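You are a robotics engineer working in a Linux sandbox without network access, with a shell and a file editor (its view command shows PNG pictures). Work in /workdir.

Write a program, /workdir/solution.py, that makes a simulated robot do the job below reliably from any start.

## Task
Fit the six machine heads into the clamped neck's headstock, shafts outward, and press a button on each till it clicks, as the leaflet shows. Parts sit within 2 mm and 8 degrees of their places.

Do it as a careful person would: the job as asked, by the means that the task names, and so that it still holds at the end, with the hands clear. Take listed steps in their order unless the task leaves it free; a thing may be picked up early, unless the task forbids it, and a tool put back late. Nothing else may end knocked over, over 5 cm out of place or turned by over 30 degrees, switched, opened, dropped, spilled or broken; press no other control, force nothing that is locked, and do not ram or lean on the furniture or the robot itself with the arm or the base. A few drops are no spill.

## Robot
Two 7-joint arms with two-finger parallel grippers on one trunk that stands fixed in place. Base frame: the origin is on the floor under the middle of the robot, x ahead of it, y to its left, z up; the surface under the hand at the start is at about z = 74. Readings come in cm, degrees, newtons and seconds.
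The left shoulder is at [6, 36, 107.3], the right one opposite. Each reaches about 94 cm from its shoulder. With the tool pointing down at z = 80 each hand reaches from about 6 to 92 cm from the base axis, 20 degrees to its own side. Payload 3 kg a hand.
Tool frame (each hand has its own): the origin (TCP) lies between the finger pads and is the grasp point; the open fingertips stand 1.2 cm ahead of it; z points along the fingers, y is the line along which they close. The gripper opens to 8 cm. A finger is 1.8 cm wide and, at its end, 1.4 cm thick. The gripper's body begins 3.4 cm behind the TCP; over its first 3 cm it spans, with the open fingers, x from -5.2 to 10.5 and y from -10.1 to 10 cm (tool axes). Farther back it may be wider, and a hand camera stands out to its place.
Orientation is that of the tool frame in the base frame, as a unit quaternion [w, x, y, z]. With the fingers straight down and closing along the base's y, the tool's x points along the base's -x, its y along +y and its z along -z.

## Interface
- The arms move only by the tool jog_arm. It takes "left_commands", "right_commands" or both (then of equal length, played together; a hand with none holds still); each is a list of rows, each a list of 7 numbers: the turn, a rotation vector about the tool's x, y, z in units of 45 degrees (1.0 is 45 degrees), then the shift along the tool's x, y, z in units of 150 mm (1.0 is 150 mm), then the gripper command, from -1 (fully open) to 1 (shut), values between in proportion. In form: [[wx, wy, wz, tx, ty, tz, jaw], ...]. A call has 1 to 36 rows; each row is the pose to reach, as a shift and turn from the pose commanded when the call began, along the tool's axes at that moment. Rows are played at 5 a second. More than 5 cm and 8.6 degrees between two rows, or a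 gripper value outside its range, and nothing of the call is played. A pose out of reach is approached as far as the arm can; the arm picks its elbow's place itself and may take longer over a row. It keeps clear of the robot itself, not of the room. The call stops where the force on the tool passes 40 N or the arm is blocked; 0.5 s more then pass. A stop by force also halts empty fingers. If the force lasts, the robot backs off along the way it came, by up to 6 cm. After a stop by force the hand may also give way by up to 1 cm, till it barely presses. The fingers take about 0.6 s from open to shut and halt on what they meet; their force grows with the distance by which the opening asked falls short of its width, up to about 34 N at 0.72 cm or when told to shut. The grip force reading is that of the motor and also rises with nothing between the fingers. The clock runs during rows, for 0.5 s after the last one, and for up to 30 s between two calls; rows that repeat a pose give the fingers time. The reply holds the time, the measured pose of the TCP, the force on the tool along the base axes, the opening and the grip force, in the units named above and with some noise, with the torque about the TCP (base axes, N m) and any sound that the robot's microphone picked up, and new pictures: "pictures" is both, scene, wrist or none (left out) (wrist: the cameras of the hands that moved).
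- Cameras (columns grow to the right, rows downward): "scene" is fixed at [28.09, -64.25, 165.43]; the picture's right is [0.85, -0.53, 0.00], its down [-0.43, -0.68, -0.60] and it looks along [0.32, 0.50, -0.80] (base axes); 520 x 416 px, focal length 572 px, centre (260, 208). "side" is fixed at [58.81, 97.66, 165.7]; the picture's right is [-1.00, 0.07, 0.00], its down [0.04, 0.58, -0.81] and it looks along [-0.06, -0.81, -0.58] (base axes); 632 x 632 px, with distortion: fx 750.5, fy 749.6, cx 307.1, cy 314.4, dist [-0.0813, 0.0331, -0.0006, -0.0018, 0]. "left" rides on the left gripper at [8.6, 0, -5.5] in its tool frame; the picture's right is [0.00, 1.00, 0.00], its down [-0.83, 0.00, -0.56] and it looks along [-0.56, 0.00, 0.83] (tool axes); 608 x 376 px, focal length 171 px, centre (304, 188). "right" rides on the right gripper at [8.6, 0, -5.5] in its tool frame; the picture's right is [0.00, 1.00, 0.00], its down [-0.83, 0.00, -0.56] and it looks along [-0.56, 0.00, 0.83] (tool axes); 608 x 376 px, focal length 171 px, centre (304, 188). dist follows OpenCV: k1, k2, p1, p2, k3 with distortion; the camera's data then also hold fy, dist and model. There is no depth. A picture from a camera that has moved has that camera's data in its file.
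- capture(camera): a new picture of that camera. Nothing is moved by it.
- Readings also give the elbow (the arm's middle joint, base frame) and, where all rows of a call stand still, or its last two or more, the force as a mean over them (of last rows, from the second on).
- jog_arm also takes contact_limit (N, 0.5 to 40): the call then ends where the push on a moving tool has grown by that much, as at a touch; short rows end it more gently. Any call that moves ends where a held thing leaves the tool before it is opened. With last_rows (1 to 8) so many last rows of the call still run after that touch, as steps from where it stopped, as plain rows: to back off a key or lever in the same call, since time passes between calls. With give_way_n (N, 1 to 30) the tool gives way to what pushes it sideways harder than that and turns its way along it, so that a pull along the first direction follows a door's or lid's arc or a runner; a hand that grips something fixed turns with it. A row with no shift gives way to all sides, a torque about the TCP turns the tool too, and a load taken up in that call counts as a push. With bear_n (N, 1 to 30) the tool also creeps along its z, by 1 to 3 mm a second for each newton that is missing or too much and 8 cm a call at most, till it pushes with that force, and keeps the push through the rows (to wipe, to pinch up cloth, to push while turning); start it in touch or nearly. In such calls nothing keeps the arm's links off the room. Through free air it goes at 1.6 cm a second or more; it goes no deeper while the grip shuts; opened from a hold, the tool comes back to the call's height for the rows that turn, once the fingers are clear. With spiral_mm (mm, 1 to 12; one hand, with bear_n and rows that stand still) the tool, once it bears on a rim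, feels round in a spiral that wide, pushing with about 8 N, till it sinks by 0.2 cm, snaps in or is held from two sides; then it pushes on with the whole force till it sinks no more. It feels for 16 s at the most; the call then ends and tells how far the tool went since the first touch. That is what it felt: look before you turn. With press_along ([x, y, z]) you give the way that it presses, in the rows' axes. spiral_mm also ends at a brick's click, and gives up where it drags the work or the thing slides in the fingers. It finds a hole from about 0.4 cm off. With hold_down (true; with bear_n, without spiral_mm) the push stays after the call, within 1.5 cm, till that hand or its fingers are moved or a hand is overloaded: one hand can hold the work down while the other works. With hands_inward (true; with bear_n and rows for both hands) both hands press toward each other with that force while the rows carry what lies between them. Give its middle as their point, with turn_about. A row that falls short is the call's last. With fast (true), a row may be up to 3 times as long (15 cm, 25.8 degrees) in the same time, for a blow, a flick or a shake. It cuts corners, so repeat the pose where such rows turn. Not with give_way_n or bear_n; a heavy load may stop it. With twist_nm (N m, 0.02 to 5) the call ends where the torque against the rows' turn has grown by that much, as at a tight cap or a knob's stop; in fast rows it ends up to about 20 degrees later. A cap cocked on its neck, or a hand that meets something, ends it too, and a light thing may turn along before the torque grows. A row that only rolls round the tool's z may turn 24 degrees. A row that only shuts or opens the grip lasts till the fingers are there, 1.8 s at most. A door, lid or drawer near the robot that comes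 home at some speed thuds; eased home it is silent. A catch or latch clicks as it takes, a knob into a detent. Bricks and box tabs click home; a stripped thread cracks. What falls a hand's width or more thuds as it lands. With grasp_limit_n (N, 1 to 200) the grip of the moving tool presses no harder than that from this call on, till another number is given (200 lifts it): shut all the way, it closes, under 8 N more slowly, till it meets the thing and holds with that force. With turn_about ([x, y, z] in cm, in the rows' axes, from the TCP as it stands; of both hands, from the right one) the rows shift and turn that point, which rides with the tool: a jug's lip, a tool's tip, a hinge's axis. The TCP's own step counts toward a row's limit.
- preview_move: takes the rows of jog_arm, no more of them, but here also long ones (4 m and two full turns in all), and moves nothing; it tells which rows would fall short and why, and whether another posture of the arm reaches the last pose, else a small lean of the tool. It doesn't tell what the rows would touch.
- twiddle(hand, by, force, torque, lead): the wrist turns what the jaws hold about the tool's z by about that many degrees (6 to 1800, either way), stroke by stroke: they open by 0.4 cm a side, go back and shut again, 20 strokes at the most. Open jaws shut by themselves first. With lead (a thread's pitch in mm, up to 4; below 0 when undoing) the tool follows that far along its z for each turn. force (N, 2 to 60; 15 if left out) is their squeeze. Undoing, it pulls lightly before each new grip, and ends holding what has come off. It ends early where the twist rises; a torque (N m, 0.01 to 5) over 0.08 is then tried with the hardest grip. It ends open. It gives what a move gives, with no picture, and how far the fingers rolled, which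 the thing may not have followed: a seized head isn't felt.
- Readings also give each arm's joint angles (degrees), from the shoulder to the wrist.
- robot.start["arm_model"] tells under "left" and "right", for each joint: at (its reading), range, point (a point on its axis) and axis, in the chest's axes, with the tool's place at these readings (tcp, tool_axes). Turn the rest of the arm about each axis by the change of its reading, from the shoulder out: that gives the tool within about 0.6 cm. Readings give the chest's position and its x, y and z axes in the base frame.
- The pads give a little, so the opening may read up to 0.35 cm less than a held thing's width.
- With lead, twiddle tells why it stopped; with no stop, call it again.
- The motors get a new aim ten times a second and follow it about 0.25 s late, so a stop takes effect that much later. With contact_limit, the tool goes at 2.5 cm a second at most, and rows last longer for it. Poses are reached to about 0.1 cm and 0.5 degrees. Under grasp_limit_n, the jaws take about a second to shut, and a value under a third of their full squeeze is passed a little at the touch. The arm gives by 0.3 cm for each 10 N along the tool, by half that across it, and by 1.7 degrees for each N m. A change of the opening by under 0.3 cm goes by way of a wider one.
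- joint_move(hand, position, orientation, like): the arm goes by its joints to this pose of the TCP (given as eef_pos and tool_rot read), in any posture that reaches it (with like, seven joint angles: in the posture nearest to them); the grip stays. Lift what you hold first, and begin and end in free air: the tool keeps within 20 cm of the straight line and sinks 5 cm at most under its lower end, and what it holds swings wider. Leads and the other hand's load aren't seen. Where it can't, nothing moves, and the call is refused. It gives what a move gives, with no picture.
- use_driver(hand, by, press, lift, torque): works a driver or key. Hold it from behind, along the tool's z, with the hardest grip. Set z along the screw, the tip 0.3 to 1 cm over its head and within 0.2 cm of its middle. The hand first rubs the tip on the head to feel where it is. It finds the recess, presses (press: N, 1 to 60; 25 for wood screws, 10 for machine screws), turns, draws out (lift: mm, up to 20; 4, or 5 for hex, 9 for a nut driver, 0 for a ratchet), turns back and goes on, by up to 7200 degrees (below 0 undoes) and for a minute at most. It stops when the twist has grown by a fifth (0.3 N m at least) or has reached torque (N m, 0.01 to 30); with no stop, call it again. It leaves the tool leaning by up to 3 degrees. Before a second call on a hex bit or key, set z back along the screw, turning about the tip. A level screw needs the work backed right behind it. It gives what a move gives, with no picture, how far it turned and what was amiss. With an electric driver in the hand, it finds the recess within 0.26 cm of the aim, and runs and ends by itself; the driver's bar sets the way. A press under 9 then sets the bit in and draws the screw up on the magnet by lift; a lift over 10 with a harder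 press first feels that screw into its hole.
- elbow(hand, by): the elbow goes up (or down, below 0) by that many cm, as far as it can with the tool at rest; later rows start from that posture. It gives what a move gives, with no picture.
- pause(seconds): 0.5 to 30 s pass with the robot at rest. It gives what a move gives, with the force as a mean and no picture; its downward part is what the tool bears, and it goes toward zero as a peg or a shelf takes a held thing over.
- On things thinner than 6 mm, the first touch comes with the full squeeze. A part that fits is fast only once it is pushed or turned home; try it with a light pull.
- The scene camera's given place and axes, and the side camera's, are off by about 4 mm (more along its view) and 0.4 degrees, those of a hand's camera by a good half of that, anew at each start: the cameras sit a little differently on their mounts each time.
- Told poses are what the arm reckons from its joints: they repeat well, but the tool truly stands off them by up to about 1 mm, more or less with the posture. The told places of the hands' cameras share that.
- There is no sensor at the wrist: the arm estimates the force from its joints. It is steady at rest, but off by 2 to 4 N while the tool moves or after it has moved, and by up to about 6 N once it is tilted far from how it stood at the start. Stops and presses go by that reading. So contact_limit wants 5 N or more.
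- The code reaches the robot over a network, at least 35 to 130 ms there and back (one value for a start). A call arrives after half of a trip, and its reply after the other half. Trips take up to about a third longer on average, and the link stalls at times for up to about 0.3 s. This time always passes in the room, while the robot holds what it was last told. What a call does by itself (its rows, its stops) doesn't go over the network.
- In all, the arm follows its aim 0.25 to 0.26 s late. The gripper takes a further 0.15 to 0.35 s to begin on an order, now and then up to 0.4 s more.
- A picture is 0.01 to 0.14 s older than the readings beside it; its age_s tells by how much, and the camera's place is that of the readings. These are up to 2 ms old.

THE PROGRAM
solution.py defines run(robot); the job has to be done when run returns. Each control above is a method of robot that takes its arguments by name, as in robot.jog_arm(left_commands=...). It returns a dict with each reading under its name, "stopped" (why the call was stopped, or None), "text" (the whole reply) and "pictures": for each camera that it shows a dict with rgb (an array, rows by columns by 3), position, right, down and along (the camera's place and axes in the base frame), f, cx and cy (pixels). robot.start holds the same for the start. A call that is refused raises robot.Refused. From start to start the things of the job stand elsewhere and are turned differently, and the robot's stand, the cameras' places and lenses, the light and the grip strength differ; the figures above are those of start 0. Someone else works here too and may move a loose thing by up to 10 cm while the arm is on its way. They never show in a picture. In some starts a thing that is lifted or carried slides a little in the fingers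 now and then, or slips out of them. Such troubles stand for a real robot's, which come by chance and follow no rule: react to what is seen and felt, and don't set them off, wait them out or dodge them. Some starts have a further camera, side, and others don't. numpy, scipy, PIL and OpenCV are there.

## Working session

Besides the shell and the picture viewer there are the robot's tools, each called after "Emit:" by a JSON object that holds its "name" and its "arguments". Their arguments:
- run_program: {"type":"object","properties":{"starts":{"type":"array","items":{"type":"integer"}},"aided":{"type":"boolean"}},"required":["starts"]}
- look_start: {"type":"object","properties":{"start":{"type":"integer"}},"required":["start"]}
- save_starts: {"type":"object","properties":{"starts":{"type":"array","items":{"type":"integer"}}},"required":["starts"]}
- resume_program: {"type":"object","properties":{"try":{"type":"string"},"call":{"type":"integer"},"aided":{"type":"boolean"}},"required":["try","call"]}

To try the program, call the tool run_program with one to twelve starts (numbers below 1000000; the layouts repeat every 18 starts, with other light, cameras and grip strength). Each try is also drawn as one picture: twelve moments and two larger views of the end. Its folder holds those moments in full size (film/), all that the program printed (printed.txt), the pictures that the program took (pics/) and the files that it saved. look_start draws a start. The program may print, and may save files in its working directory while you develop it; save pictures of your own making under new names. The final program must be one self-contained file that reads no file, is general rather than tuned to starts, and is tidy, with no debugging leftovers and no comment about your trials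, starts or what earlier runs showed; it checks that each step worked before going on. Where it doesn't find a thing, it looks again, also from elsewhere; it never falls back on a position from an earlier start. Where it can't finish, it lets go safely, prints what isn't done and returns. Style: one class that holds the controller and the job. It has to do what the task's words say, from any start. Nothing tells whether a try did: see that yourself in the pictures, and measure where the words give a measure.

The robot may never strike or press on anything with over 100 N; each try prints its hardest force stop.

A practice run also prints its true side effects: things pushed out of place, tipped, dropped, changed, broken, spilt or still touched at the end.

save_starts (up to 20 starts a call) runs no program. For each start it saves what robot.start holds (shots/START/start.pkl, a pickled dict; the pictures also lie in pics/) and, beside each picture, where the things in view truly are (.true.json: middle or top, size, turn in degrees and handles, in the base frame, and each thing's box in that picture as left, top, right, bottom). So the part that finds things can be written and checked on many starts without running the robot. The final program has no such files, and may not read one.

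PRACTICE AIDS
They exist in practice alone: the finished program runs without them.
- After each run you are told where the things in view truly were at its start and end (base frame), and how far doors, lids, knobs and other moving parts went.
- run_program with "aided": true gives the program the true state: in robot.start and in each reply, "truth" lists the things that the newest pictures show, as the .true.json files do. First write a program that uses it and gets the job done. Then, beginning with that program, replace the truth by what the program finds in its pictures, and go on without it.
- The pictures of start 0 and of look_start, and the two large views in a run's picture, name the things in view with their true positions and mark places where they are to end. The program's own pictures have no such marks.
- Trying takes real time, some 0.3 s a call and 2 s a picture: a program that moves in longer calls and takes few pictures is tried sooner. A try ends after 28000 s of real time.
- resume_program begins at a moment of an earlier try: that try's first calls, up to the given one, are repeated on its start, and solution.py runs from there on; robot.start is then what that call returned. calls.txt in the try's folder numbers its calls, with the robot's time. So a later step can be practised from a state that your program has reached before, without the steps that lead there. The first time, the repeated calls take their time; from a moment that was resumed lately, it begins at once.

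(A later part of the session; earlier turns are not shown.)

```bash
cd /workdir && sed -n 1,420p src/job.py
```

```text
"""Fits six machine heads into a headstock and presses a button on each.

The left arm does the work, guided by its hand camera. Lengths are in cm and
angles in degrees. A "frame" is a rotation matrix with z up; its x runs along
a head's shaft, from a button's collar to its back, or, for the hand, away from
the camera.
"""
import re
from contextlib import suppress
from itertools import permutations, product
from types import SimpleNamespace

import cv2
import numpy as np
from numpy.linalg import norm
from scipy.optimize import least_squares
from scipy.spatial import ConvexHull
from scipy.spatial.transform import Rotation
from scipy.stats import qmc

X, Y, Z = np.eye(3)
DOWN = np.diag([-1.0, 1.0, -1.0])  # tool axes of an upright frame
SAMPLES = np.vstack([np.zeros(6), 2 * qmc.Halton(6, scramble=False).random(2500) - 1])


def upright(yaw, pitch=0.0, roll=0.0):
    return Rotation.from_euler("ZYX", [yaw, pitch, roll], degrees=True).as_matrix()


def angles(frame):
    """Yaw, pitch and roll, with the yaw in the range that the left wrist can turn through."""
    yaw, pitch, roll = Rotation.from_matrix(frame).as_euler("ZYX", degrees=True)
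    return np.array([(yaw + 250) % 360 - 250, pitch, roll])


def solid(points):
    points = np.array(points, float)
    return SimpleNamespace(points=points, planes=np.unique(ConvexHull(points).equations.round(5), axis=0))


def rod(axis, stations, height=0.0):
    """A round solid; stations are pairs of a place along the axis and a radius."""
    turn = np.linspace(0, 2 * np.pi, 24, endpoint=False)
    ring = np.outer(np.cos(turn), np.roll(axis, 1)) + np.outer(np.sin(turn), np.roll(axis, 2))
    return solid(np.vstack([height * Z + at * axis + radius * ring for at, radius in stations]))


def slab(corners, low, high):
    return solid([(x, side * y, z) for x, y in corners for side in (1, -1) for z in (low, high)])


# Heights are counted from the headstock's top face.
TABLE, DRILLED_BLOCK, GROOVED_BLOCK, CRUISE = -6.2, -3.0, -4.4, 8.0
HOLES = np.array([(side * 2.3, row * 4.0, 0.0) for side in (1, -1) for row in (-1, 0, 1)])

# A head's origin is where its post leaves the housing.
SHAFT_HEIGHT, SHAFT_STOP, SHAFT_END, POST_LENGTH = 0.7, 2.33, 3.33, 2.6
HEAD_TOP = [rod(Z, [(1.08, 0.97), (1.27, 0.65), (1.35, 0.2)]),
            slab([(-1.55, 0.355), (-0.6, 0.355)], 0.0, 0.29),
            rod(X, [(-1.12, 0.445), (-0.6, 0.445)], SHAFT_HEIGHT),
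            rod(X, [(0.6, 0.445), (1.86, 0.445)], SHAFT_HEIGHT),
            rod(X, [(1.5, 0.33), (SHAFT_STOP, 0.33)], SHAFT_HEIGHT),
            rod(X, [(2.0, 0.19), (SHAFT_END, 0.19)], SHAFT_HEIGHT)]
HEAD = HEAD_TOP + [rod(Z, [(0.0, 0.95), (1.05, 0.95)]),
                   rod(Z, [(0.0, 0.48), (-1.03, 0.48), (-1.28, 0.3)]),
                   rod(Z, [(-1.0, 0.3), (-POST_LENGTH, 0.3)])]

# A button's origin is the mouth of its bore; in an upright frame it stands on its edge.
BUTTON_LENGTH, BUTTON_MIDDLE, BUTTON_RADIUS = 2.2, 1.38, 1.07
BUTTON = [solid([(x, y, side * z) for y in (-0.4, 0.4) for side in (1, -1) for x, z in
                 [(0.58, 0.4), (0.81, BUTTON_RADIUS), (1.87, BUTTON_RADIUS), (2.1, 0.97), (BUTTON_LENGTH, 0.82)]]),
          rod(X, [(0.0, 0.4), (0.7, 0.4)]),
          rod(X, [(-0.03, 0.2), (-0.02, 0.2)])]
BUTTON_CORNERS = np.vstack([body.points for body in BUTTON])

# The hand, in its upright frame: one finger from its pad outward, and the underside of the body.
FINGER_TIP, FINGER_SIDE, FINGER_THICK = 1.25, 0.9, 1.4
FINGER = [solid([(x, y, z) for z, *ys in part for y in ys for x in (-FINGER_SIDE, FINGER_SIDE)])
          for part in ([(-FINGER_TIP, 0, 1.45), (0.9, 0, 1.9)], [(0, 0.9, 1.7), (3.4, 1.3, 4.6)])]
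FINGER_SKIN = np.array([(x, y, z) for z, *ys in ((-FINGER_TIP, 0, 1.45), (-0.2, 0, 1.7), (0.9, 0, 2.5), (2.2, 0.9, 3.6))
                        for y in np.linspace(*ys, 3) for x in np.linspace(-FINGER_SIDE, FINGER_SIDE, 5)])
BODY_PROFILE = [(-3.2, 8), (-2.6, 5.5), (-2.1, 3.4), (0, 3.4), (2.1, 3.4), (2.6, 5.5), (3.2, 8)]
CAMERA_PROFILE = [(-10.8, 6.6), (-9.6, 4.6), (-8.4, 5.2), (-7.2, 5.8), (3.6, 4.3), (5.3, 4.3), (5.3, 7)]
UNDERSIDE = np.array([(x, y, z) for x, z in BODY_PROFILE for y in np.linspace(-10, 10, 15)]
                     + [(x, y, z) for x, z in CAMERA_PROFILE for y in (-1.7, 0, 1.7)])

# A plan lists boxes as seen from above: x, y, half length, half width, rounding, height of the top.
NECK_PLAN = [(0, -30, 5.0, 38.9, 0, -5.0), (0, 0, 3.8, 7.9, 0, 0), (0, -12, 2.7, 4, 0, 1.5), (0, -38, 4.6, 23, 0, 3.5)]
CLAMP_SCREWS = np.array([(3.7, 7.5, -5.0), (-3.7, 7.5, -5.0), (3.0, -22.4, 3.0), (-3.0, -22.4, 3.0)])

# The kinds of loose part. lift is the origin's height over the top of its block, which is at floor.
HEADS = SimpleNamespace(name="head", solids=HEAD_TOP, floor=DRILLED_BLOCK, lift=0.0, glint=1.0, middle=0.4,
                        plan=[(0, 0, 0, 0, 0.95, 1.35), (0.3, 0, 1.4, 0, 0.45, 1.15), (2.4, 0, 0.7, 0, 0.3, 1.0)],
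                        block=[(0.5, 0, 7.0, 8.0, 0.3, 0)], rows=6.8, across=True, yaw=0.0,
                        opening=3.4, widths=(1.4, 2.2), release=2.6, sure=0.38)
BUTTONS = SimpleNamespace(name="button", solids=BUTTON, floor=GROOVED_BLOCK, lift=0.5, glint=0.5, middle=1.2,
                          plan=[(1.1, 0, 1.1, 0.4, 0, BUTTON_RADIUS)],
                          block=[(0, 0, 8.0, 4.5, 0.3, 0)], rows=5.2, across=False, yaw=-90.0,
                          opening=2.2, widths=(0.5, 1.0), release=2.0, sure=0.58)
FLAT_BUTTONS = SimpleNamespace(name="button", solids=[solid(body.points @ upright(0, 0, 90)) for body in BUTTON],
                               lift=0.4, middle=1.2, plan=[(1.4, 0, 0.8, BUTTON_RADIUS, 0, 0.4)],
                               opening=3.4, widths=(1.8, 2.4), release=2.55, sure=0.55)

FIRM_PUSH = 0.4  # how far the fingers aim past the back of a button that is home
PATIENCE = 7  # setbacks at one seat before it is given up


def part_at(kind, origin, frame):
    return SimpleNamespace(kind=kind, origin=origin, frame=frame)


class Setback(Exception):
    """A step did not work; it can be tried again."""


class MachineHeadJob:
    def __init__(self, robot):
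        self.robot = robot
        self.take(robot.start)
        self.shoulder = np.array(robot.start["chest position"]) + (6.0, 36.0, 0.0)
        self.opening = 8.0
        self.mount = np.zeros(6)
        self.centre, self.neck = None, None
        self.seats = []
        self.blocks = {}
        self.stock = {"head": [], "button": []}
        self.emptied = []
        self.overviews = []
        self.held = None
        self.lost_at = None
        self.examined = []
        self.clicked = False

    # ------------------------------------------------------------------ moving

    def take(self, reply):
        self.reply = reply
        self.place, self.frame = self.pose_of("left")
        return reply

    def pose_of(self, hand):
        w, x, y, z = self.reply[hand + "_tool_rot"]
        return np.array(self.reply[hand + "_eef_pos"], float), Rotation.from_quat([x, y, z, w]).as_matrix() @ DOWN

    def jog(self, rows, hand="left", **limits):
        jaw = 1 - self.opening / 4 if hand == "left" else -1.0
        try:
            self.take(self.robot.jog_arm(**{hand + "_commands": [[*map(float, row), jaw] for row in rows]}, **limits))
        except self.robot.Refused as refusal:
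            raise Setback(f"a move was refused: {refusal}") from refusal
        for sound in re.findall(r"\b(snap|pop)\b", self.reply["text"]):
            self.clicked = sound == "snap"
        if self.held and self.reply["left_opening"] < 0.3:
            self.held, self.lost_at = None, self.place
            raise Setback("the part slipped out of the fingers")
        if self.reply["stopped"] and "contact_limit" not in limits:
            raise Setback(f"the arm was stopped: {self.reply['stopped']}")

    def move(self, *stops, hand="left", **limits):
        """Passes through stops of (place, frame, cm per row); returns how far it ends from the last."""
        place, frame = self.pose_of(hand)
        turn, track = angles(frame), []
        for goal, goal_frame, step in stops:
            aim = angles(goal_frame)
            count = int(max(norm(goal - place) / step, norm(aim - turn) / 7.5)) + 1
            track += [(place + (goal - place) * k, upright(*(turn + (aim - turn) * k)))
                      for k in np.arange(1, count + 1) / count]
            place, turn = goal, aim
        track.append(track[-1])
        while track:
            here, frame = self.pose_of(hand)
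            tool, rows = frame @ DOWN, []
            while track and len(rows) < 36:
                rotation = Rotation.from_matrix(tool.T @ track[0][1] @ DOWN).as_rotvec(degrees=True)
                if norm(rotation) > 160:
                    break
                rows.append([*rotation / 45, *tool.T @ (track.pop(0)[0] - here) / 15])
            self.jog(rows, hand, **limits)
            if self.reply["stopped"] or track and norm(self.pose_of(hand)[0] - here - tool @ rows[-1][3:] * 15) > 0.8:
                break
        return norm(place - self.pose_of(hand)[0])

    def settle(self, place, frame, within=0.04):
        for _ in range(3):
            if self.move((place, frame, 1.0)) < within:
                break

    def shift(self, by, step=1.0, **limits):
        self.move((self.place + by, self.frame, step), **limits)

    def set_fingers(self, opening):
        """Opens to that width; 0 shuts with the full grip."""
        self.opening = opening
        if opening:
            self.held = None
        self.jog([np.zeros(6)] * 2)

    def travel(self, place, frame, over=0.0):
        """Goes up, across and down. Longer ways lead over everything at cruising height, and the hand
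        turns only on the robot's side of the neck, where it is clear of the leaflet."""
        far = norm((place - self.place)[:2]) > 6 or abs(angles(frame) - angles(self.frame))[0] > 20
        level = self.centre[2] + CRUISE if far else max(self.place[2], place[2] + over)
        ends = [np.r_[p[:2], max(p[2], level)] for p in (self.place, place)]
        step, lane = 1.0, []
        if far:
            step, outward = 3.0, self.neck[:, 0]
            lane = [(end - outward * max((end - self.centre) @ outward + 2, 0), turn, 4.0)
                    for end, turn in zip(ends, (self.frame, frame))]
        goal = (place, frame, min(step, 2.5))
        miss = self.move((ends[0], self.frame, step), *lane, (ends[1], frame, step + 1), goal)
        if miss > 0.5 and self.move(goal) > 1.0:
            raise Setback("a pose is out of reach")

    def known_parts(self):
        """The parts that are fitted, and those that wait in their blocks."""
        parts = self.stock["head"] + self.stock["button"]
        parts += [part_at(HEADS, seat.origin, seat.frame) for seat in self.seats if seat.head]
        return parts + [part_at(FLAT_BUTTONS, seat.origin + seat.frame @ (SHAFT_STOP, 0, SHAFT_HEIGHT), seat.frame)
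                        for seat in self.seats if seat.threaded]

    def headroom(self, points, gap):
        """How far the points could all sink before one meets something that is within gap of it sideways."""
        things = [(self.centre, self.neck, NECK_PLAN)]
        things += [(block.origin, block.frame, block.kind.block) for block in self.blocks.values()]
        things += [(part.origin, part.frame, part.kind.plan) for part in self.known_parts()]
        origins, frames, boxes = map(np.array, zip(*[(*pose, box) for *pose, plan in things for box in plan]))
        local = (points - origins[:, None]) @ frames
        outside = norm((abs(local[..., :2] - boxes[:, None, :2]) - boxes[:, None, 2:4]).clip(0), axis=2)
        heights = (local[..., 2] - boxes[:, 5:])[outside <= boxes[:, 4:5] + gap]
        return heights.min(initial=points[:, 2].min() - self.centre[2] - TABLE)

    def slack(self, place, frame):
        """How much reach the left arm has to spare at this pose."""
        wrist = place + 20.7 * frame[:, 2] - self.shoulder
        radial = wrist - frame[:, 2] * (wrist @ frame[:, 2])
        return 70.4 - norm(wrist - 8.8 * radial / norm(radial))

    def margin(self, place, frame):
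        """Zero if the arm reaches this pose with ease and the hand's body is clear; below zero if not."""
        return min(self.slack(place, frame), 3 * (self.headroom(place + UNDERSIDE @ frame.T, 0.5) - 0.3), 0.0)

    def within_reach(self, place, frame):
        """Draws a viewpoint toward the shoulder till the hand can take it."""
        for _ in range(30):
            if self.margin(place, frame) == 0 and self.clear_of_leaflet(place, frame):
                break
            place = place + (self.shoulder - place) / 80
        return place, frame

    def lean(self, pose, pitches, rolls=(0,), then=lambda pitch: 0.0):
        """Of the poses pose(pitch, roll), the least leaning one that the hand can take, and its margin."""
        options = []
        for pitch in pitches:
            later = then(pitch)
            for roll in rolls:
                place, frame = pose(pitch, roll)
                margin = self.margin(place, frame) + later
                options.append((30 * margin - abs(pitch) - 1.5 * abs(roll), place, frame, margin))
        return max(options, key=lambda option: option[0])[1:]

    @staticmethod
    def finger_drop(frame, opening):
        """How far the lowest corner of the fingertips lies under the TCP."""
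        return abs(frame[2]) @ (FINGER_SIDE, opening / 2 + FINGER_THICK, FINGER_TIP)

    # ------------------------------------------------------------------ seeing

    def look(self):
        picture = self.robot.capture(camera="left")["pictures"]["left"]
        axes = Rotation.from_matrix(np.stack([picture[k] for k in ("right", "down", "along")], 1)).as_matrix()
        view = SimpleNamespace(rgb=picture["rgb"].astype(np.float32), f=picture["f"],
                               centre=np.array([picture["cx"], picture["cy"]]) - 0.5,
                               told=(np.array(picture["position"], float), axes),
                               place=self.place, frame=self.frame, opening=self.reply["left_opening"])
        # Edge maps hold the doubled angle of the gradient in brightness and hue, so either side may be the brighter.
        soft = np.dstack([cv2.GaussianBlur(11 * np.sqrt(view.rgb).mean(2), (0, 0), 0.6),
                          300 * np.diff(np.log(cv2.GaussianBlur(view.rgb, (0, 0), 1.0) + 8), axis=2)])
        gx, gy = (cv2.Sobel(soft, -1, *order, scale=1 / 8) for order in ((1, 0), (0, 1)))
        xx, yy, xy = (gx * gx).sum(2), (gy * gy).sum(2), (gx * gy).sum(2)
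        energy = (xx + yy + 16)[..., None]
        view.edges = np.dstack([xx - yy, 2 * xy]) / energy
        view.sharp = view.edges * (energy / 100) ** 0.25
        view.wide = cv2.GaussianBlur(view.sharp, (0, 0), 1.2)
        return self.mounted(view, self.mount)

    @staticmethod
    def mounted(view, mount):
        """Corrects the camera's told pose by the shift and turn of its mount."""
        eye, axes = view.told
        view.eye, view.axes = eye + axes @ mount[:3], axes @ Rotation.from_rotvec(mount[3:]).as_matrix()
        return view

    @staticmethod
    def project(view, points):
        local = (points - view.eye) @ view.axes
        return view.centre + view.f * local[..., :2] / np.maximum(local[..., 2:], 0.1)

    @staticmethod
    def sample(image, pixels, order=cv2.INTER_LINEAR):
        pixels = pixels.astype(np.float32)
        return cv2.remap(image, pixels[..., 0], pixels[..., 1], order)

    @staticmethod
    def hidden(body, points, eye, margin):
        """Which points lie in the convex body or behind it."""
        outside = points @ body.planes[:, :3].T + body.planes[:, 3] - margin
        rate = (eye - points) @ body.planes[:, :3].T
        crossing = -outside / np.where(abs(rate) < 1e-9, 1e-9, rate)
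        return np.where(rate < 0, crossing, 0).max(1).clip(0) < np.where(rate >= 0, crossing, 1).min(1)

    def in_sight(self, view, points):
        """Which points lie in the picture, hidden neither by the fingers nor by the hand's body."""
        pixels = self.project(view, points)
        seen = (pixels > 1).all(1) & (pixels < (view.rgb.shape[1] - 2, 0.855 * view.rgb.shape[0])).all(1)
        for side, part in product((1, -1), FINGER):
            ends = [(p - view.place) @ view.frame * (1, side, 1) - view.opening / 2 * Y for p in (points, view.eye)]
            seen &= ~self.hidden(part, *ends, 0.05)
        return seen

    def outline(self, view, solids, origin, frame, floor):
        """The visible outline: points in the part's frame, and the doubled angles of their normals."""
        points, normals = [], []
        for body in solids:
            pixels = self.project(view, origin + body.points @ frame.T).astype(np.float32)
            hull = cv2.convexHull(pixels, returnPoints=False)[:, 0]
            corners, sides = body.points[hull], pixels[np.roll(hull, -1)] - pixels[hull]
            run = np.r_[0, np.cumsum(norm(sides, axis=1))]
            at = np.arange(0.75, run[-1], 1.5)
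            k = np.searchsorted(run, at) - 1
            rim = corners[k] + ((at - run[k]) / np.diff(run)[k])[:, None] * (np.roll(corners, -1, 0) - corners)[k]
            seen = np.ones(len(rim), bool)
            for other in solids:
                if other is not body:
                    seen &= ~self.hidden(other, rim, (view.eye - origin) @ frame, 0.01)
            doubled = 2 * np.arctan2(sides[k, 0], -sides[k, 1])
            points.append(rim[seen])
            normals.append(np.stack([np.cos(doubled), np.sin(doubled)], 1)[seen])
        points, normals = np.vstack(points), np.vstack(normals)
        world = origin + points @ frame.T
        seen = (world[:, 2] > floor) & self.in_sight(view, world)
        return points[seen], normals[seen]

    def fit(self, views, solids, origin, frame, spread, pivot=(0, 0, 0), floor=0.0, pull=0.0, tries=1500, stages=6):
        """The pose near the given one whose outline best follows the edges in the pictures.

        spread bounds the shift along and the turn about the part's axes through pivot; pull weighs against each.
        """
        def poses(changes):
            frames = frame @ Rotation.from_rotvec(changes[:, 3:], degrees=True).as_matrix()
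            return origin + (changes[:, :3] + pivot) @ frame.T - frames @ np.array(pivot, float), frames

        def scores(edges, changes):
            origins, frames = poses(changes)
            total = np.zeros(len(changes))
            for view in views:
                points, normals = self.outline(view, solids, origins[0], frames[0], floor)
                if len(points) >= 8:
                    pixels = self.project(view, origins[:, None] + points @ frames.transpose(0, 2, 1))
                    total += (self.sample(getattr(view, edges), pixels) * normals).sum(2).mean(1)
            return total / len(views)

        spread, best = np.array(spread, float), np.zeros(6)
        for stage, width in enumerate([1, 0.35, 0.18, 0.09, 0.045, 0.02][:stages]):
            changes = np.clip(best + width * spread * SAMPLES[:200 if stage else tries], -spread, spread)
            merit = scores("wide" if stage < 2 else "sharp", changes)
            merit = merit - (pull * (changes / np.maximum(spread, 1e-9)) ** 2).sum(1)
            best = changes[merit.argmax()]
        origins, frames = poses(best[None])
        return SimpleNamespace(origin=origins[0], frame=frames[0], change=best, merit=merit.max(),
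                               score=scores("edges", best[None])[0])

    def fit_turned(self, views, solids, origin, frame, yaws, spread, pivot=(0, 0, 0), **options):
        """The best of fits begun at several turns about the part's z; a near tie goes to the lesser turn."""
        found = []
        for yaw in yaws:
            turned = frame @ upright(yaw)
            part = self.fit(views, solids, origin + (frame - turned) @ np.array(pivot, float), turned, spread, pivot,
                            **options)
            found.append((part.merit * (1 - abs(yaw) / 2250), part))
        return max(found, key=lambda option: option[0])[1]

    @staticmethod
    def nearest_in_line(view, seen, expected):
        """A picture gives no depth: the point on the line of sight that is nearest to the expected one."""
        ray = (seen - view.eye) / norm(seen - view.eye)
        return seen + ray * ((expected - seen) @ ray)

    # ------------------------------------------------------------------ the headstock

    def hole_pattern(self, view, height, half=30.0, cell=0.125):
        """Six spots that are darker than the reddish wood all round them: their score, middle and yaw."""
        steps = np.arange(-half, half, cell)
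        grid = np.stack(np.broadcast_arrays(view.place[0] + steps[:, None], view.place[1] + steps, height), -1)
        top = cv2.GaussianBlur(self.sample(view.rgb, self.project(view, grid), cv2.INTER_CUBIC), (0, 0), 1.2)
        radius = np.hypot(*np.mgrid[-8:9, -8:9]) * cell
        ring = cv2.erode(top, np.uint8((radius > 0.7) & (radius < 0.85)))
        red = np.clip((ring[..., 0] / (ring[..., 1] + 1) - 0.9) / 0.1, 0, 1)
        dark = np.sqrt(cv2.dilate(np.clip(1 - top[..., 0] / (ring[..., 0] + 1), 0, 0.5) * red, np.ones((3, 3))))
        found = []
        for yaw in np.arange(-90.0, 90.0, 2.0):
            shifts = np.round(HOLES @ upright(yaw).T / cell).astype(int)
            total = cv2.GaussianBlur(sum(np.roll(dark, -s[:2], (0, 1)) for s in shifts) / 6, (0, 0), 0.8)
            found.append((total.max(), grid[np.unravel_index(total.argmax(), total.shape)], yaw))
        return max(found, key=lambda f: f[0])

    def hole_rim(self, view, hole, reach):
        """Pixels of a hole's rim, their outward normals, and the directions in which they lie from its middle."""
        if reach is None:
            u, v = self.project(view, hole).astype(int)
            window = cv2.GaussianBlur(view.rgb[..., 0], (0, 0), 3)[v - 9:v + 10, u - 9:u + 10]
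            row, column = np.unravel_index(window.argmin(), window.shape)
            return np.array([[u - 9.0 + column, v - 9.0 + row]] * 2), np.eye(2), np.zeros((2, 3))
        turn = np.linspace(0, 2 * np.pi, 40, endpoint=False)
        spokes = np.stack([np.cos(turn), np.sin(turn), 0 * turn], 1)
        pixels = self.project(view, hole + 0.5 * spokes)
        normals = (np.roll(pixels, -1, 0) - np.roll(pixels, 1, 0)) @ [[0, -1], [1, 0]]
        normals *= (np.sign(((pixels - pixels.mean(0)) * normals).sum(1)) / norm(normals, axis=1))[:, None]
        steps = np.arange(-reach, reach + 0.01, 0.25)
        profile = self.sample(view.rgb[..., 0], pixels[:, None] + normals[:, None] * steps[:, None], cv2.INTER_CUBIC)
        rise = profile[:, 2:] - profile[:, :-2]
```

```bash
cd /workdir && sed -n 420,760p src/job.py
```

```text
        rise = profile[:, 2:] - profile[:, :-2]
        k = np.clip(rise.argmax(1), 1, rise.shape[1] - 2)
        before, peak, after = (rise[np.arange(len(k)), k + shift] for shift in (-1, 0, 1))
        bend = np.minimum(before - 2 * peak + after, -1e-6)
        offset = steps[k + 1] + 0.25 * np.clip(0.5 * (before - after) / bend, -1, 1)
        clear = peak > 5
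        return (pixels + normals * offset[:, None])[clear], normals[clear], spokes[clear]

    def adjust(self, views, centre, yaw):
        """Solves for the headstock's pose and the camera's mount together; also gives the misfit in pixels."""
        def holes(x):
            return x[:3] + HOLES @ upright(x[3]).T

        def misfit(x, rims):
            places = holes(x)
            for view in views:
                self.mounted(view, x[4:10])
            return np.concatenate([((self.project(view, places[k] + x[10] * spokes) - pixels) * normals).sum(1)
                                   for view, k, pixels, normals, spokes in rims]
                                  + [0.3 * x[4:7], 20 * x[7:10], 0.1 * (x[10:] - 0.5)])

        x = np.r_[centre, yaw, np.zeros(6), 0.5]
        for reach in (None, 4, 3, 2, 2):
            rims = []
            for view in views:
                self.mounted(view, x[4:10])
                clear = [self.in_sight(view, hole + 1.2 * np.array([X, -X, Y, -Y])).all() for hole in holes(x)]
                rims += [(view, k, *self.hole_rim(view, hole, reach)) for k, hole in enumerate(holes(x)) if clear[k]]
            result = least_squares(misfit, x, loss="soft_l1", f_scale=0.3, x_scale="jac", args=(rims,))
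            x = result.x
        return x, np.median(abs(result.fun)) if len(result.fun) > 300 else np.inf

    def find_headstock(self):
        for x, y in ((60, 8), (52, -4), (62, -10), (60, 22), (42, 8)):
            self.move((np.array([x, y, 107.0]), upright(0), 4.0))
            score, centre, yaw = self.hole_pattern(self.look(), 74.0 - TABLE)
            if score < 0.42:
                continue
            self.centre, self.neck, views = centre, upright(yaw), []
            for offset, turn, pitch in (((2, 0, 9), 0, 0), ((0, 0, 5), 0, 15), ((2, 0, 5), 0, -20),
                                        ((0, -3, 6), -90, 0), ((-4, 0, 5), -180, 0), ((-4, 0, 5), -180, -15),
                                        ((-3, 0, 5), -180, 18)):
                self.move((*self.within_reach(centre + self.neck @ offset, upright(yaw + turn, pitch)), 3.5))
                views.append(self.look())
            solution, misfit = self.adjust(views, centre, yaw)
            if misfit < 0.5:
                self.centre, self.neck, self.mount = solution[:3], upright(solution[3]), solution[4:10]
                self.seats = [SimpleNamespace(name=f"{'far' if hole[0] > 0 else 'near'} hole {k % 3 + 1}",
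                                              origin=self.centre + self.neck @ hole,
                                              frame=self.neck @ upright(0 if hole[0] > 0 else 180),
                                              head=False, threaded=False, button=False, setbacks=0)
                              for k, hole in enumerate(HOLES)]
                return
            self.shift((107.0 - self.place[2]) * Z, 4.0)
        raise Setback("the headstock was not found")

    # ------------------------------------------------------------------ the loose parts

    def pale_spots(self, view, height):
        """Where small pale things lie, if they are at that height; the known parts are left out."""
        pale = cv2.GaussianBlur(view.rgb[..., [0, 2]].min(2), (0, 0), 1.0)
        size = int(3.5 * view.f / (view.eye[2] - height)) | 1
        ground = cv2.morphologyEx(pale, cv2.MORPH_OPEN, np.ones((size, size), np.uint8))
        around = cv2.medianBlur(pale.astype(np.uint8), size + 8)
        view.dull = np.float32(around < min(1.5 * np.percentile(around[:len(around) // 2], 40), 235))
        mask = np.uint8((pale > np.minimum(1.45 * around + 10, 0.5 * around + 120)) & (pale > ground + 25))
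        known = np.zeros_like(mask)
        for part in self.known_parts():
            for body in part.kind.solids:
                pixels = self.project(view, part.origin + body.points @ part.frame.T)
                cv2.fillConvexPoly(known, cv2.convexHull(pixels.round().astype(np.int32)), 1)
        mask[cv2.dilate(known, np.ones((7, 7))) > 0] = 0
        mask = cv2.morphologyEx(mask, cv2.MORPH_CLOSE, np.ones((size // 4 | 1,) * 2, np.uint8))
        _, _, stats, middles = cv2.connectedComponentsWithStats(mask)
        spots = []
        for pixel, area in zip(middles[1:], stats[1:, cv2.CC_STAT_AREA]):
            ray = view.axes @ np.r_[(pixel - view.centre) / view.f, 1]
            depth = (height - view.eye[2]) / ray[2]
            if 0 < depth < 70 and 0.4 < area * (depth / view.f) ** 2 < 9:
                spots.append(view.eye + depth * ray)
        return [spot for spot in spots if self.in_sight(view, spot[None])[0]]

    def clear_of_leaflet(self, place, frame):
        """Behind the neck the hand stays over table that a picture has shown: the pale leaflet hides its own place."""
        feet = (place + UNDERSIDE @ frame.T) * (1, 1, 0) + (self.centre[2] + TABLE) * Z
        clear = (feet - self.centre) @ self.neck[:, 0] < 9.5
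        for view in self.overviews:
            if not clear.all():
                clear |= self.in_sight(view, feet) & (self.sample(view.dull, self.project(view, feet)[None])[0] > 0.5)
        return clear.all()

    @staticmethod
    def rack(kind, spots):
        """The most spots that stand in two rows of three like these parts in their block, and the parts' yaw."""
        best, spots = (0.0, [], kind.yaw), [spot * (1, 1, 0) for spot in spots]
        for first, second in permutations(spots, 2):
            if abs(norm(second - first) - 5.2) > 0.7:
                continue
            along = (second - first) / norm(second - first)
            for back, side in product((0, 1), (1, -1)):
                slots = [first + (k - back) * 5.2 * along + row * side * kind.rows * np.cross(Z, along)
                         for k in range(3) for row in range(2)]
                misses = norm(np.array(spots)[:, None] - slots, axis=2).min(1)
                merit = np.sum(np.where(misses < 1.1, 1 - 0.2 * misses, 0))
                if merit > best[0]:
                    yaw = np.degrees(np.arctan2(along[1], along[0])) + 90 * kind.across
                    best = (merit, [s for s, miss in zip(spots, misses) if miss < 1.1],
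                            kind.yaw + (yaw - kind.yaw + 90) % 180 - 90)
        return best[1:]

    def sightings(self, x, y, height=21):
        """Looks down from both sides of a place; where small pale things are, with their heights."""
        level, views = self.centre[2] + GROOVED_BLOCK, []
        station, _ = self.within_reach(self.centre + self.neck @ (min(x, 3), y - height / 4, height), self.neck)
        for side in (height / 2, 0):
            self.travel(station + side * self.neck[:, 1], self.neck)
            views.append(self.look())
        base, found = views[1].eye - views[0].eye, []
        for first, second in product(*(self.pale_spots(view, level) for view in views)):
            parallax = (first - second) @ base / (base @ base)
            if norm(first - second - parallax * base) < 0.9 and parallax > -0.5:
                found.append((first + parallax * views[0].eye) / (1 + parallax))
        self.overviews = views + self.overviews[:6]
        return [spot for spot in found if norm(spot - self.centre) < 45 and TABLE - 1 < spot[2] - self.centre[2] < 3]

    def survey(self, kind):
        """Looks over the table for the block that holds these parts, and lists them."""
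        wanted = sum(not getattr(seat, kind.name) for seat in self.seats)
        floor, best = self.centre[2] + kind.floor, ([], kind.yaw)
        self.stock[kind.name] = []
        for x, y in ((-6, 22), (-16, 22), (4, 18), (-6, 34), (-18, 6)):
            spots = [spot for spot in self.sightings(x + 6 * (kind is BUTTONS), y)
                     if abs(spot[2] - floor - kind.lift - kind.glint) < 1.3]
            best = max(best, self.rack(kind, spots), key=lambda rack: len(rack[0]))
            if len(best[0]) >= wanted:
                break
        spots, frame = [spot + floor * Z for spot in best[0]], upright(best[1])
        if len(spots) >= 5 or spots and kind.name not in self.blocks:
            local = np.array(spots) @ frame
            self.blocks[kind.name] = part_at(kind, frame @ (local.min(0) + local.max(0)) / 2, frame)
        if kind.name not in self.blocks:
            raise Setback(f"the block with the {kind.name}s was not found")
        self.stock[kind.name] = [part_at(kind, spot + frame @ (-kind.middle, 0, kind.lift), frame)
                                 for spot in sorted(spots, key=lambda spot: norm(spot - self.shoulder))]

    def grasp_pose(self, part, seat, shallow=0.0):
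        """The hand's pose for taking a part, with a lean that also suits the seat, and its margin."""
        kind, yaw = part.kind, angles(part.frame)[0]

        def pose(pitch, roll):
            frame, up = upright(yaw, pitch, roll), upright(yaw, 0, roll)[:, 2]
            if kind is HEADS:
                place = part.origin + 0.7 * part.frame[:, 2] + 0.75 * frame[:, 2]
            elif kind is BUTTONS:
                foot = part.origin + part.frame @ (BUTTON_MIDDLE, 0, -BUTTON_RADIUS)
                place = foot + (1.52 + shallow) * up + 0.6 * frame[:, 2]
            else:
                place = part.origin + BUTTON_MIDDLE * part.frame[:, 0] + 0.9 * frame[:, 2]
            short = part.origin[2] - kind.lift + 0.2 + self.finger_drop(frame, kind.opening) - place[2]
            return place + max(short, 0) * up, frame

        def at_seat(pitch):
            hold = self.hold_on(part, *pose(pitch, 0))
            if kind is HEADS:
                return self.margin(*self.hand_for(hold, seat.origin, seat.frame))
            mouth = seat.origin + seat.frame @ (SHAFT_END + 0.5, 0, SHAFT_HEIGHT)
            return self.threading_pose(hold, mouth, seat.frame)[2]

        if kind is BUTTONS:  # a button is always taken with the hand leaning
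            return self.lean(pose, (-18, -15, -12, -9, -7, 9, 12, 15, 18, 21), range(-12, 13, 2), at_seat)
        return self.lean(pose, range(-18, 22, 3), then=at_seat)

    @staticmethod
    def hold_on(part, place, frame):
        """The part's pose in the hand's frame once the fingers have squared it up."""
        return SimpleNamespace(kind=part.kind, source=part, origin=(part.origin - place) @ frame * (1, 0, 1),
                               frame=upright(0, angles(part.frame)[1] - angles(frame)[1]))

    @staticmethod
    def hand_for(hold, origin, frame):
        """The hand's pose that brings the part, held like this, to this pose."""
        hand = frame @ hold.frame.T
        return origin - hand @ hold.origin, hand

    def close_look(self, guess, seat):
        """Measures a listed part's pose from beside and above it."""
        kind = guess.kind
        options = dict(pivot=kind.middle * X, floor=guess.origin[2] - kind.lift)
        for _ in range(3):
            place, frame, _ = self.grasp_pose(guess, seat)
            aside = np.copysign(7, (self.shoulder - place) @ frame[:, 1]) * upright(angles(frame)[0])[:, 1]
            self.opening = kind.opening
            self.travel(place + aside + 6.5 * Z, frame)
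            views = [self.look()]
            self.move((place + 4.5 * Z, frame, 2.5))
            views.append(self.look())
            for yaws in ((0, 180), range(-168, 180, 24))[kind is FLAT_BUTTONS:]:
                part = self.fit_turned(views, kind.solids, guess.origin, guess.frame, yaws, (1.3, 1.3, 0, 0, 0, 12),
                                       tries=2500, **options)
                if part.score > kind.sure:
                    break
            else:
                break
            if (part.frame.T @ guess.frame)[0, 0] > 0.97:
                part = self.fit(views[1:], kind.solids, part.origin, part.frame, (0.2, 0.2, 0, 0, 0, 4), **options)
                return part_at(kind, part.origin, part.frame)
            guess = part_at(kind, part.origin, part.frame)
        raise Setback(f"the {kind.name} is no longer where it was")

    def fetch(self, kind, seat):
        """Picks up the part that was lost, or else the next one from its block; False if none can be had."""
        if self.held:
            self.put_back()
        if self.lost_at is None and not self.stock[kind.name]:
            self.survey(kind)
        if self.lost_at is not None or not self.stock[kind.name]:
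            self.retrieve(kind, seat)
        if self.held or not self.stock[kind.name]:
            return bool(self.held)
        part = self.stock[kind.name].pop(0)
        try:
            part = self.close_look(part, seat)
            if part.kind is BUTTONS and self.grasp_pose(part, seat)[2] < -0.5:
                part = self.draw_nearer(part, seat)
            self.grasp(part, seat)
        except Setback:
            if part.kind is FLAT_BUTTONS:
                self.lost_at = part.origin
            else:
                self.stock[kind.name] = []
            raise
        self.emptied.append(part.origin)
        self.shift((3.2 if kind is HEADS else 1.5) * Z, 0.8)
        return True

    def draw_nearer(self, button, seat):
        """Slides a button that is hard to reach along its groove, to where one was taken before."""
        for place in self.emptied:
            ahead, aside, _ = (place - button.origin) @ button.frame
            if 2 < abs(ahead) < 6.5 and abs(aside) < 1:
                self.grasp(button, seat, shallow=0.8)
                self.shift(ahead * button.frame[:, 0] + 0.1 * Z, 0.3)
                self.let_go(3.0)
                button.origin = button.origin + ahead * button.frame[:, 0]
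                return self.close_look(button, seat)
        return button

    def grasp(self, part, seat, shallow=0.0):
        self.pinch(*self.grasp_pose(part, seat, shallow)[:2], part.kind.widths)
        self.held = self.hold_on(part, self.place, self.frame)

    def pinch(self, place, frame, widths):
        """Comes down to this pose and shuts the fingers on something of about that width."""
        opening = self.opening
        self.settle(place + 1.9 * Z, frame, 0.12)
        if self.move((place, frame, 0.4), contact_limit=9) > 0.25:
            raise Setback("the fingers met something on their way down")
        with suppress(Setback):  # after a jolt, too, the opening tells whether the part is held
            self.set_fingers(0)
        if not widths[0] < self.reply["left_opening"] < widths[1]:
            self.set_fingers(opening)
            raise Setback("the fingers missed the part")

    def let_go(self, rise):
        self.set_fingers(max(self.held.kind.release, self.reply["left_opening"] + 0.4))
        self.shift(rise * Z)

    def put_back(self):
        """Sets the held part down where it was taken."""
        source = self.held.source
        place, frame = self.hand_for(self.held, source.origin + 0.1 * Z, source.frame)
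        place[2] = max(place[2], source.origin[2] - source.kind.lift + 0.2 + self.finger_drop(frame, 2.6))
        self.travel(place + 4 * Z, frame)
        self.move((place, frame, 0.3), contact_limit=6)
        self.let_go(3.0)
        self.stock[source.kind.name].insert(0, source)

    # ------------------------------------------------------------------ parts that have fallen

    def retrieve(self, kind, seat):
        """Picks up a fallen head, or lays a fallen button ready and lists it."""
        part = self.find_stray(kind, self.centre if self.lost_at is None else self.lost_at)
        if part is None:
            print(f"{seat.name}: no fallen {kind.name} can be had")
        elif kind is BUTTONS:
            self.seize(part)
            self.lay_flat()
        elif part.frame[2, 2] > 0.8:
            self.opening = HEADS.opening
            place, frame, _ = self.grasp_pose(part, seat)
            self.travel(place + 3 * Z, frame)
            self.grasp(part, seat)
            self.shift(3.2 * Z, 0.8)
        else:
            raise Setback("a head has fallen over")
        self.lost_at = None

    def find_stray(self, kind, near):
        """Searches the table and the headstock for a part that is neither fitted nor listed."""
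        x, y, _ = (near - self.centre) @ self.neck
        passed, self.opening = list(self.centre + CLAMP_SCREWS @ self.neck.T), 2.2
        for station in ((x + 4, y), (3, 0, 9), (-8, 0), (3, 24), (-12, 24), (-6, -16), (-18, 8)):
            for spot in sorted(self.sightings(*station), key=lambda spot: norm(spot - near)):
                resting = self.headroom(spot[None], 1.0) < 2.6
                fresh = all(norm(spot - other) > 0.9 for other in passed)
                if resting and fresh and self.slack(spot, self.neck) > -8 and sum(
                        norm(spot - other) < 1.2 for other in self.examined) < 2:
                    passed.append(spot)
                    self.examined.append(spot)
                    if part := self.examine(kind, spot):
                        return part
        return None

    def examine(self, kind, spot):
        """Looks closely at a pale spot; the part that lies there, whichever way up, or None."""
        views = []
        for offset in ((3, 7, 0), (7, 0, 0), (3, -7, 0)):
            place = np.r_[spot[:2], max(spot[2] + 5, self.centre[2] + 3.5)] + self.neck @ offset
            self.travel(*self.within_reach(place, self.neck))
            views.append(self.look())
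        solids, pivot = (HEAD, np.array([0.5, 0, 0.3])) if kind is HEADS else (BUTTON, kind.middle * X)
        frames = [upright(180 * yaw, np.degrees(np.arcsin(pitch)), 180 * roll)
                  for yaw, pitch, roll in SAMPLES[:600 if kind is HEADS else 300, :3]]
        found = [self.fit(views, solids, spot - frame @ pivot, frame, np.repeat([0.8, 0], 3), pivot,
                          tries=600, stages=1) for frame in frames]
        for keep, shift, turn in ((30, 0.3, 20), (10, 0.15, 12), (4, 0.08, 5)):
            found = [self.fit(views, solids, part.origin, part.frame, np.repeat([shift, turn], 3), pivot, tries=600)
                     for part in sorted(found, key=lambda part: -part.merit)[:keep]]
        best = max(found, key=lambda part: part.merit)
        return part_at(kind, best.origin, best.frame) if best.score > (0.4 if kind is HEADS else 0.56) else None

    def seize(self, button):
        """Grips a button by any two opposite faces, from where the hand has the most room."""
        middle, options = button.origin + BUTTON_MIDDLE * button.frame[:, 0], []
        corners = button.origin + BUTTON_CORNERS @ button.frame.T
        axes = [axis for axis in button.frame.T if abs(axis[2]) < 0.6]
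        for axis, skew, pitch, offset in product(axes, (0, 20, -20, 180, 200, 160), range(-28, 50, 7), (0, 0.5, -0.5)):
            frame = upright(np.degrees(np.arctan2(-axis[0], axis[1])) + skew, pitch)
            span = (corners - middle) @ frame[:, 1]
            opening = np.ptp(span) + 0.7
            place = (middle + frame @ (-0.01 * pitch, (span.min() + span.max()) / 2, 0.8)
```

```bash
cd /workdir && sed -n 760,1060p src/job.py
```

```text
            place = (middle + frame @ (-0.01 * pitch, (span.min() + span.max()) / 2, 0.8)
                     + offset * np.cross(frame[:, 1], Z))
            fingers = place + np.vstack([(FINGER_SKIN + opening / 2 * Y) * (1, side, 1) for side in (1, -1)]) @ frame.T
            body = self.headroom(place + UNDERSIDE @ frame.T, 0.4) - 0.3
            room, ample = (min(self.headroom(fingers, gap) - 0.15, body, 0.5) for gap in (0.1, 0.6))
            place = place - room * Z
            if room > -0.45 and self.slack(place, frame) > -1 and self.clear_of_leaflet(place, frame):
                merit = (room + 0.5 * (ample > room - 0.1) - 0.008 * abs(pitch) - 0.3 * (skew % 180 > 0)
                         - 0.5 * abs(offset) - abs(axis[2]) - 0.2 * abs(axis @ button.frame[:, 0]))
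                options.append((merit, place, frame, opening))
        if not options:
            raise Setback("a button lies where the hand cannot get at it")
        _, place, frame, self.opening = max(options, key=lambda option: option[0])
        above = np.r_[place[:2], max(place[2] + 3, self.centre[2] + 4)]
        self.travel(above, frame)
        if self.move((place + 1.9 * Z, frame, 0.5), contact_limit=9) > 0.4:
            raise Setback("the hand met something on its way down")
        self.pinch(place, frame, (0.5, 2.8))
        self.held = SimpleNamespace(kind=BUTTONS, source=button, origin=(button.origin - self.place) @ self.frame,
                                    frame=self.frame.T @ button.frame)
        self.move((above, frame, 0.8))

    def lay_flat(self):
        """Sets the held button down on the emptied drilled block, and tips it over if it stands."""
        block = self.blocks["head"]
        clearing, along = block.origin - 0.5 * block.frame[:, 0], block.frame[:, 1]
        thin = self.held.frame[:, 1]
        frame = block.frame @ upright((np.degrees(np.arctan2(thin[0], thin[1])) + 90) % 180 - 90)
        corners = (self.held.origin + BUTTON_CORNERS @ self.held.frame.T) @ frame.T
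        place = clearing - (corners.min(0) + corners.max(0)) / 2 * (1, 1, 0) + max(0.1 - corners[:, 2].min(), 1.45) * Z
        heading = frame @ self.held.frame[:, 0]
        self.travel(place + 2.5 * Z, frame)
        self.move((place, frame, 0.3), contact_limit=6)
        self.set_fingers(self.reply["left_opening"] + 1.5)
        self.shift(2.5 * Z)
        self.opening = 0
        self.move(*[(clearing + ahead * along + (FINGER_TIP + height) * Z, block.frame, step) for ahead, height, step in
                    ((-3.2, 3.0, 1.0), (-3.2, 1.8, 0.6), (-0.4, 1.8, 0.3), (-0.4, 3.0, 0.6))])
        frame = upright(np.degrees(np.arctan2(heading[1], heading[0])))
        origin = clearing + 0.7 * along + frame @ (-FLAT_BUTTONS.middle, 0, FLAT_BUTTONS.lift)
        self.stock["button"].insert(0, part_at(FLAT_BUTTONS, origin, frame))
        self.examined = []

    # ------------------------------------------------------------------ heads

    def head_in_hand(self):
        """Measures how the head lies in the fingers now: it may have turned, tipped or slid down."""
        origin, frame = self.place + self.frame @ self.held.origin, self.frame @ self.held.frame
        head = self.fit_turned([self.look()], HEAD, origin - 0.3 * frame[:, 2], frame, (-24, -12, 0, 12, 24),
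                               (0.25, 0, 0.8, 0, 12, 8), SHAFT_HEIGHT * Z, pull=0.05 * np.r_[X, 0, 0, 0])
        if head.score > 0.25:
            self.held.origin, self.held.frame = (head.origin - self.place) @ self.frame, self.frame.T @ head.frame

    def head_in_seat(self, seat):
        """Looks at a seat from above, and again from aside if that shows nothing; the head in it, or None."""
        for _ in range(2):
            head = self.fit_turned([self.look()], HEAD_TOP, seat.origin, seat.frame, (-30, -15, 0, 15, 30),
                                   (0.6, 0.3, 0, 0, 0, 9), tries=800)
            if head.score > 0.35:
                return head
            self.shift(self.neck @ (0, 4, 1.5), 2.0)
        return None

    def insert_head(self, seat):
        """Brings the held head down into its hole and lets go; tries beside it if the post meets the wood."""
        self.travel(*self.hand_for(self.held, seat.origin + (POST_LENGTH + 1.6) * Z, seat.frame))
        for shift in (0, 0.25, -0.25, 0.5, -0.5):
            self.head_in_hand()
            aim = seat.origin + shift * seat.frame[:, 0]
            self.settle(*self.hand_for(self.held, aim + (POST_LENGTH + 0.4) * Z, seat.frame), 0.08)
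            place, frame = self.hand_for(self.held, aim + 0.1 * Z, seat.frame)
            place[2] = max(place[2], aim[2] + 0.15 + self.finger_drop(frame, HEADS.release))
            self.move((place, frame, 0.25), contact_limit=8)
            if self.place[2] - place[2] < 1.2:
                return self.let_go(3.0)
            self.shift(1.5 * Z)
        raise Setback("the post does not enter the hole")

    def true_head(self, seat):
        """Checks that the head is down and points straight out, and turns it till it does."""
        for _ in range(4):
            head = self.head_in_seat(seat)
            seat.head = head is not None
            if head is None:
                self.lost_at = seat.origin
                raise Setback("no head is seen in the hole")
            yaw = angles(seat.frame.T @ head.frame)[0]
            if abs(yaw) < 1.5 and norm(head.origin - seat.origin) < 0.25:
                return
            place, frame, _ = self.grasp_pose(part_at(HEADS, seat.origin, seat.frame), seat)
            frame = upright(np.clip(yaw, -10, 10)) @ frame
            self.pinch(place, frame, HEADS.widths)
            self.move((place, upright(-yaw) @ frame, 0.4))
            self.set_fingers(HEADS.release)
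            self.shift(3.0 * Z)

    def fit_head(self, seat):
        if not seat.head:
            if not self.fetch(HEADS, seat):
                return
            self.insert_head(seat)
        self.true_head(seat)

    # ------------------------------------------------------------------ buttons

    def threading_pose(self, hold, mouth, frame):
        """The hand's pose with the bore's mouth at this point; the hand may roll about the shaft."""
        def pose(_, roll):
            return self.hand_for(hold, mouth, frame @ upright(0, 0, roll))

        return self.lean(pose, (0,), range(-20, 21, 2))

    def mouth_in_hand(self, view):
        """Where the held button's mouth is now: the button may have slid down in the fingers."""
        expected, up = self.place + self.frame @ self.held.origin, self.frame[:, 2]
        button = self.fit([view], self.held.kind.solids, expected - 0.3 * up, self.frame @ self.held.frame,
                          (0.3, 0.15, 0.6, 0, 6, 0), BUTTON_MIDDLE * X, pull=0.1 * np.r_[X, 0, 0, 0])
        slide = (expected - button.origin) @ up
        if slide > 0.22:
            self.held.origin, expected = self.held.origin - slide * Z, expected - slide * up
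        return self.nearest_in_line(view, button.origin, expected)

    def thread_button(self, seat):
        """Slides the held button most of the way on to the shaft and lets go."""
        along = seat.frame[:, 0]
        tip = seat.origin + seat.frame @ (SHAFT_END, 0, SHAFT_HEIGHT)
        place, frame, _ = self.threading_pose(self.held, tip + 0.6 * along, seat.frame)
        self.travel(place + 2.5 * Z, frame)
        if self.move((place, frame, 0.5), contact_limit=8) > 0.4:
            raise Setback("something is in the way in front of the shaft")
        for lift in (0, 0.1, -0.1, 0.2, -0.2, 0.3, -0.3):
            self.settle(place, frame, 0.15)
            view = self.look()
            head = self.fit([view], HEAD_TOP, seat.origin, seat.frame, (0.3, 0.2, 0, 0, 0, 7))
            if head.score < 0.28:
                seat.head, self.lost_at = False, seat.origin
                raise Setback("the head is not seen in its place")
            aim = self.nearest_in_line(view, head.origin + head.frame @ (SHAFT_END, 0, SHAFT_HEIGHT), tip)
            touch = self.place + aim - self.mouth_in_hand(view) + lift * Z
            self.settle(touch + 0.25 * along, frame, 0.04)
            self.move((touch - 0.82 * along, frame, 0.1), contact_limit=5)
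            if (touch - self.place) @ along > 0.5:
                seat.threaded = True
                if self.clicked:
                    self.shift(0.25 * along, 0.1)
                return self.let_go(2.2)
            self.shift(0.7 * along, 0.3)
            place = self.hand_for(self.held, tip + 0.6 * along, frame @ self.held.frame)[0]
        raise Setback("the button does not go on to the shaft")

    def level_button(self, seat, deeper=0.0):
        """Rolls the loose button flat with the shut fingertips."""
        middle = seat.origin + seat.frame @ (SHAFT_STOP + 0.3 + BUTTON_MIDDLE, 0, SHAFT_HEIGHT + 0.25)

        def pose(pitch, _):
            frame = seat.frame @ upright(0, pitch)
            return middle + frame @ (FINGER_SIDE * (pitch < 0), 0, FINGER_TIP), frame

        place, frame, _ = self.lean(pose, range(0, -22, -3))
        across = self.neck[:, 1]
        self.opening = 0
        self.travel(place + 2.3 * across + 1.5 * Z, frame)
        self.move(*[(place + side * across + height * Z, frame, step) for side, height, step in
                    ((2.3, 0.5, 0.4), (1.4, 0.5, 0.3), (0.8, 0.35, 0.15), (0.4, 0.25, 0.15), (0, 0.15, 0.15),
                     (0, -0.05 - deeper, 0.08), (0, -0.05 - deeper, 1.0), (0, 0.8, 0.3))])

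    def pressing_pose(self, seat):
        """The hand's pose with its shut fingers against the back of a button that is home."""
        back = seat.origin + seat.frame @ (SHAFT_STOP + BUTTON_LENGTH, 0, SHAFT_HEIGHT + 0.3)

        def pose(pitch, roll):
            frame = seat.frame @ upright(0, pitch, roll)
            return back + frame @ (FINGER_SIDE, 0, FINGER_TIP - 0.8), frame

        return self.lean(pose, range(0, -22, -3), range(-20, 21, 2))[:2]

    def inspect_button(self, seat):
        """How far the seat's button is from the middle line and from level; feels for it if no picture shows it."""
        place, frame = self.pressing_pose(seat)
        self.opening = 0
        for offset in ((1.0, 0, 1.2), (0.5, 2.5, 2.0), (0.5, -2.5, 2.0)):
            self.travel(place + seat.frame @ offset, frame, over=1.0)
            view = self.look()
            head = self.fit([view], HEAD_TOP[:-1], seat.origin, seat.frame, (0.3, 0.2, 0, 0, 0, 8))
            home = head.origin + head.frame @ (SHAFT_STOP, 0, SHAFT_HEIGHT)
            button = max((self.fit([view], BUTTON[:2], home + 0.3 * head.frame[:, 0], head.frame @ upright(0, 0, roll),
                                   (0.5, 0.08, 0.08, 16, 4, 4), tries=800) for roll in range(0, 180, 30)),
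                         key=lambda found: found.merit)
            if button.score > 0.48:
                middle = button.origin + BUTTON_MIDDLE * button.frame[:, 0]
                return (middle - head.origin) @ seat.frame[:, 1], angles(button.frame)[2] % 180 - 90
        self.push_button(seat, FIRM_PUSH)
        return (SHAFT_STOP + BUTTON_MIDDLE) * head.frame[:, 0] @ seat.frame[:, 1], 0.0

    def push_button(self, seat, depth, sideways=0.0):
        """Presses on the button's back, and may drag it sideways. A firm push that meets nothing tells of its loss."""
        along, across, _ = seat.frame.T
        place, frame = self.pressing_pose(seat)
        self.travel(place + along, frame)
        self.settle(place + 0.7 * along, frame, 0.08)
        self.move((place - depth * along, frame, 0.12), (place - depth * along + sideways * across, frame, 0.06),
                  contact_limit=25)
        short = (self.place - place) @ along + depth
        self.move((place + along, frame, 0.4), contact_limit=25)
        if depth >= FIRM_PUSH and short < 0.15:
            seat.threaded = seat.button = False
            self.lost_at = seat.origin + 5 * along
            raise Setback("the button is not on the shaft")

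    def fit_button(self, seat):
        """Sees to it that the seat's button is on, level and clicked home, and that it points straight out."""
        if not seat.head:
            self.fit_head(seat)
        self.clicked, levellings, pushes = seat.button, 0, 0
        if not seat.threaded:
            if not seat.head or not self.fetch(BUTTONS, seat):
                return
            self.thread_button(seat)
            self.level_button(seat)
        for tolerance in np.linspace(0.11 if seat.button else 0.07, 0.17, 12):
            aside, roll = self.inspect_button(seat)
            seat.button = self.clicked
            if not seat.button and abs(roll) > 3 and levellings < 3:  # once it is home, it can't be rolled
                levellings += 1
                self.level_button(seat, deeper=0.1 * levellings)
            elif not seat.button and pushes < 4:
                pushes += 1
                self.push_button(seat, min(0.15 * pushes, FIRM_PUSH))
            elif abs(aside) > tolerance:
                self.push_button(seat, 0.12, -1.2 * aside)  # the head has play in its hole and swings along
            elif not seat.button:
                raise Setback("the button did not click")
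            elif abs(roll) > 8:
                raise Setback("the button is not level")
            else:
                return
        raise Setback("the button does not point straight out")

    # ------------------------------------------------------------------ the job

    def attempt(self, step, seat):
        """Repeats a step till it works, or till there have been too many setbacks at this seat."""
        while seat.setbacks < PATIENCE:
            try:
                return step(seat)
            except Setback as setback:
                seat.setbacks += 1
                print(f"{seat.name}: {setback}")
                with suppress(Setback):
                    self.back_off()

    def back_off(self):
        """Lifts the hand after a setback; a part that it has gripped but not yet taken stays where it is."""
        if not self.held and self.opening == 0 and self.reply["left_opening"] > 0.3:
            self.set_fingers(self.reply["left_opening"] + 0.8)
        self.shift(np.clip(self.centre[2] + CRUISE - self.place[2], 0, 4) * Z, contact_limit=20)

    def withdraw(self):
        """Sets down whatever is still held, and takes the hand clear of the work."""
        if self.held:
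            with suppress(Setback):
                self.put_back()
        with suppress(Setback):
            self.travel(self.centre + self.neck @ (-15, 15, 25), self.neck)

    def run(self):
        try:
            self.move((np.array([24.0, -46.0, 113.0]), upright(0), 4.0), hand="right")
            self.find_headstock()
            self.survey(HEADS)
            self.survey(BUTTONS)
            for seat in self.seats:
                self.attempt(self.fit_head, seat)
            for _ in range(4):  # a round in which parts were fitted is followed by one that checks them all
                taken = len(self.emptied)
                for seat in self.seats:
                    self.attempt(self.fit_button, seat)
                if len(self.emptied) == taken:
                    break
        except Setback as setback:
            print(f"Stopped: {setback}.")
        if self.seats:
            self.withdraw()
        undone = [f"the {'button' if seat.head else 'head and button'} at {seat.name}" for seat in self.seats
                  if not (seat.head and seat.button) or seat.setbacks == PATIENCE]
        print("All six heads and buttons are fitted." if self.seats and not undone else
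              f"Not done: {', '.join(undone) or 'all heads and buttons'}.")


def run(robot):
    MachineHeadJob(robot).run()
```

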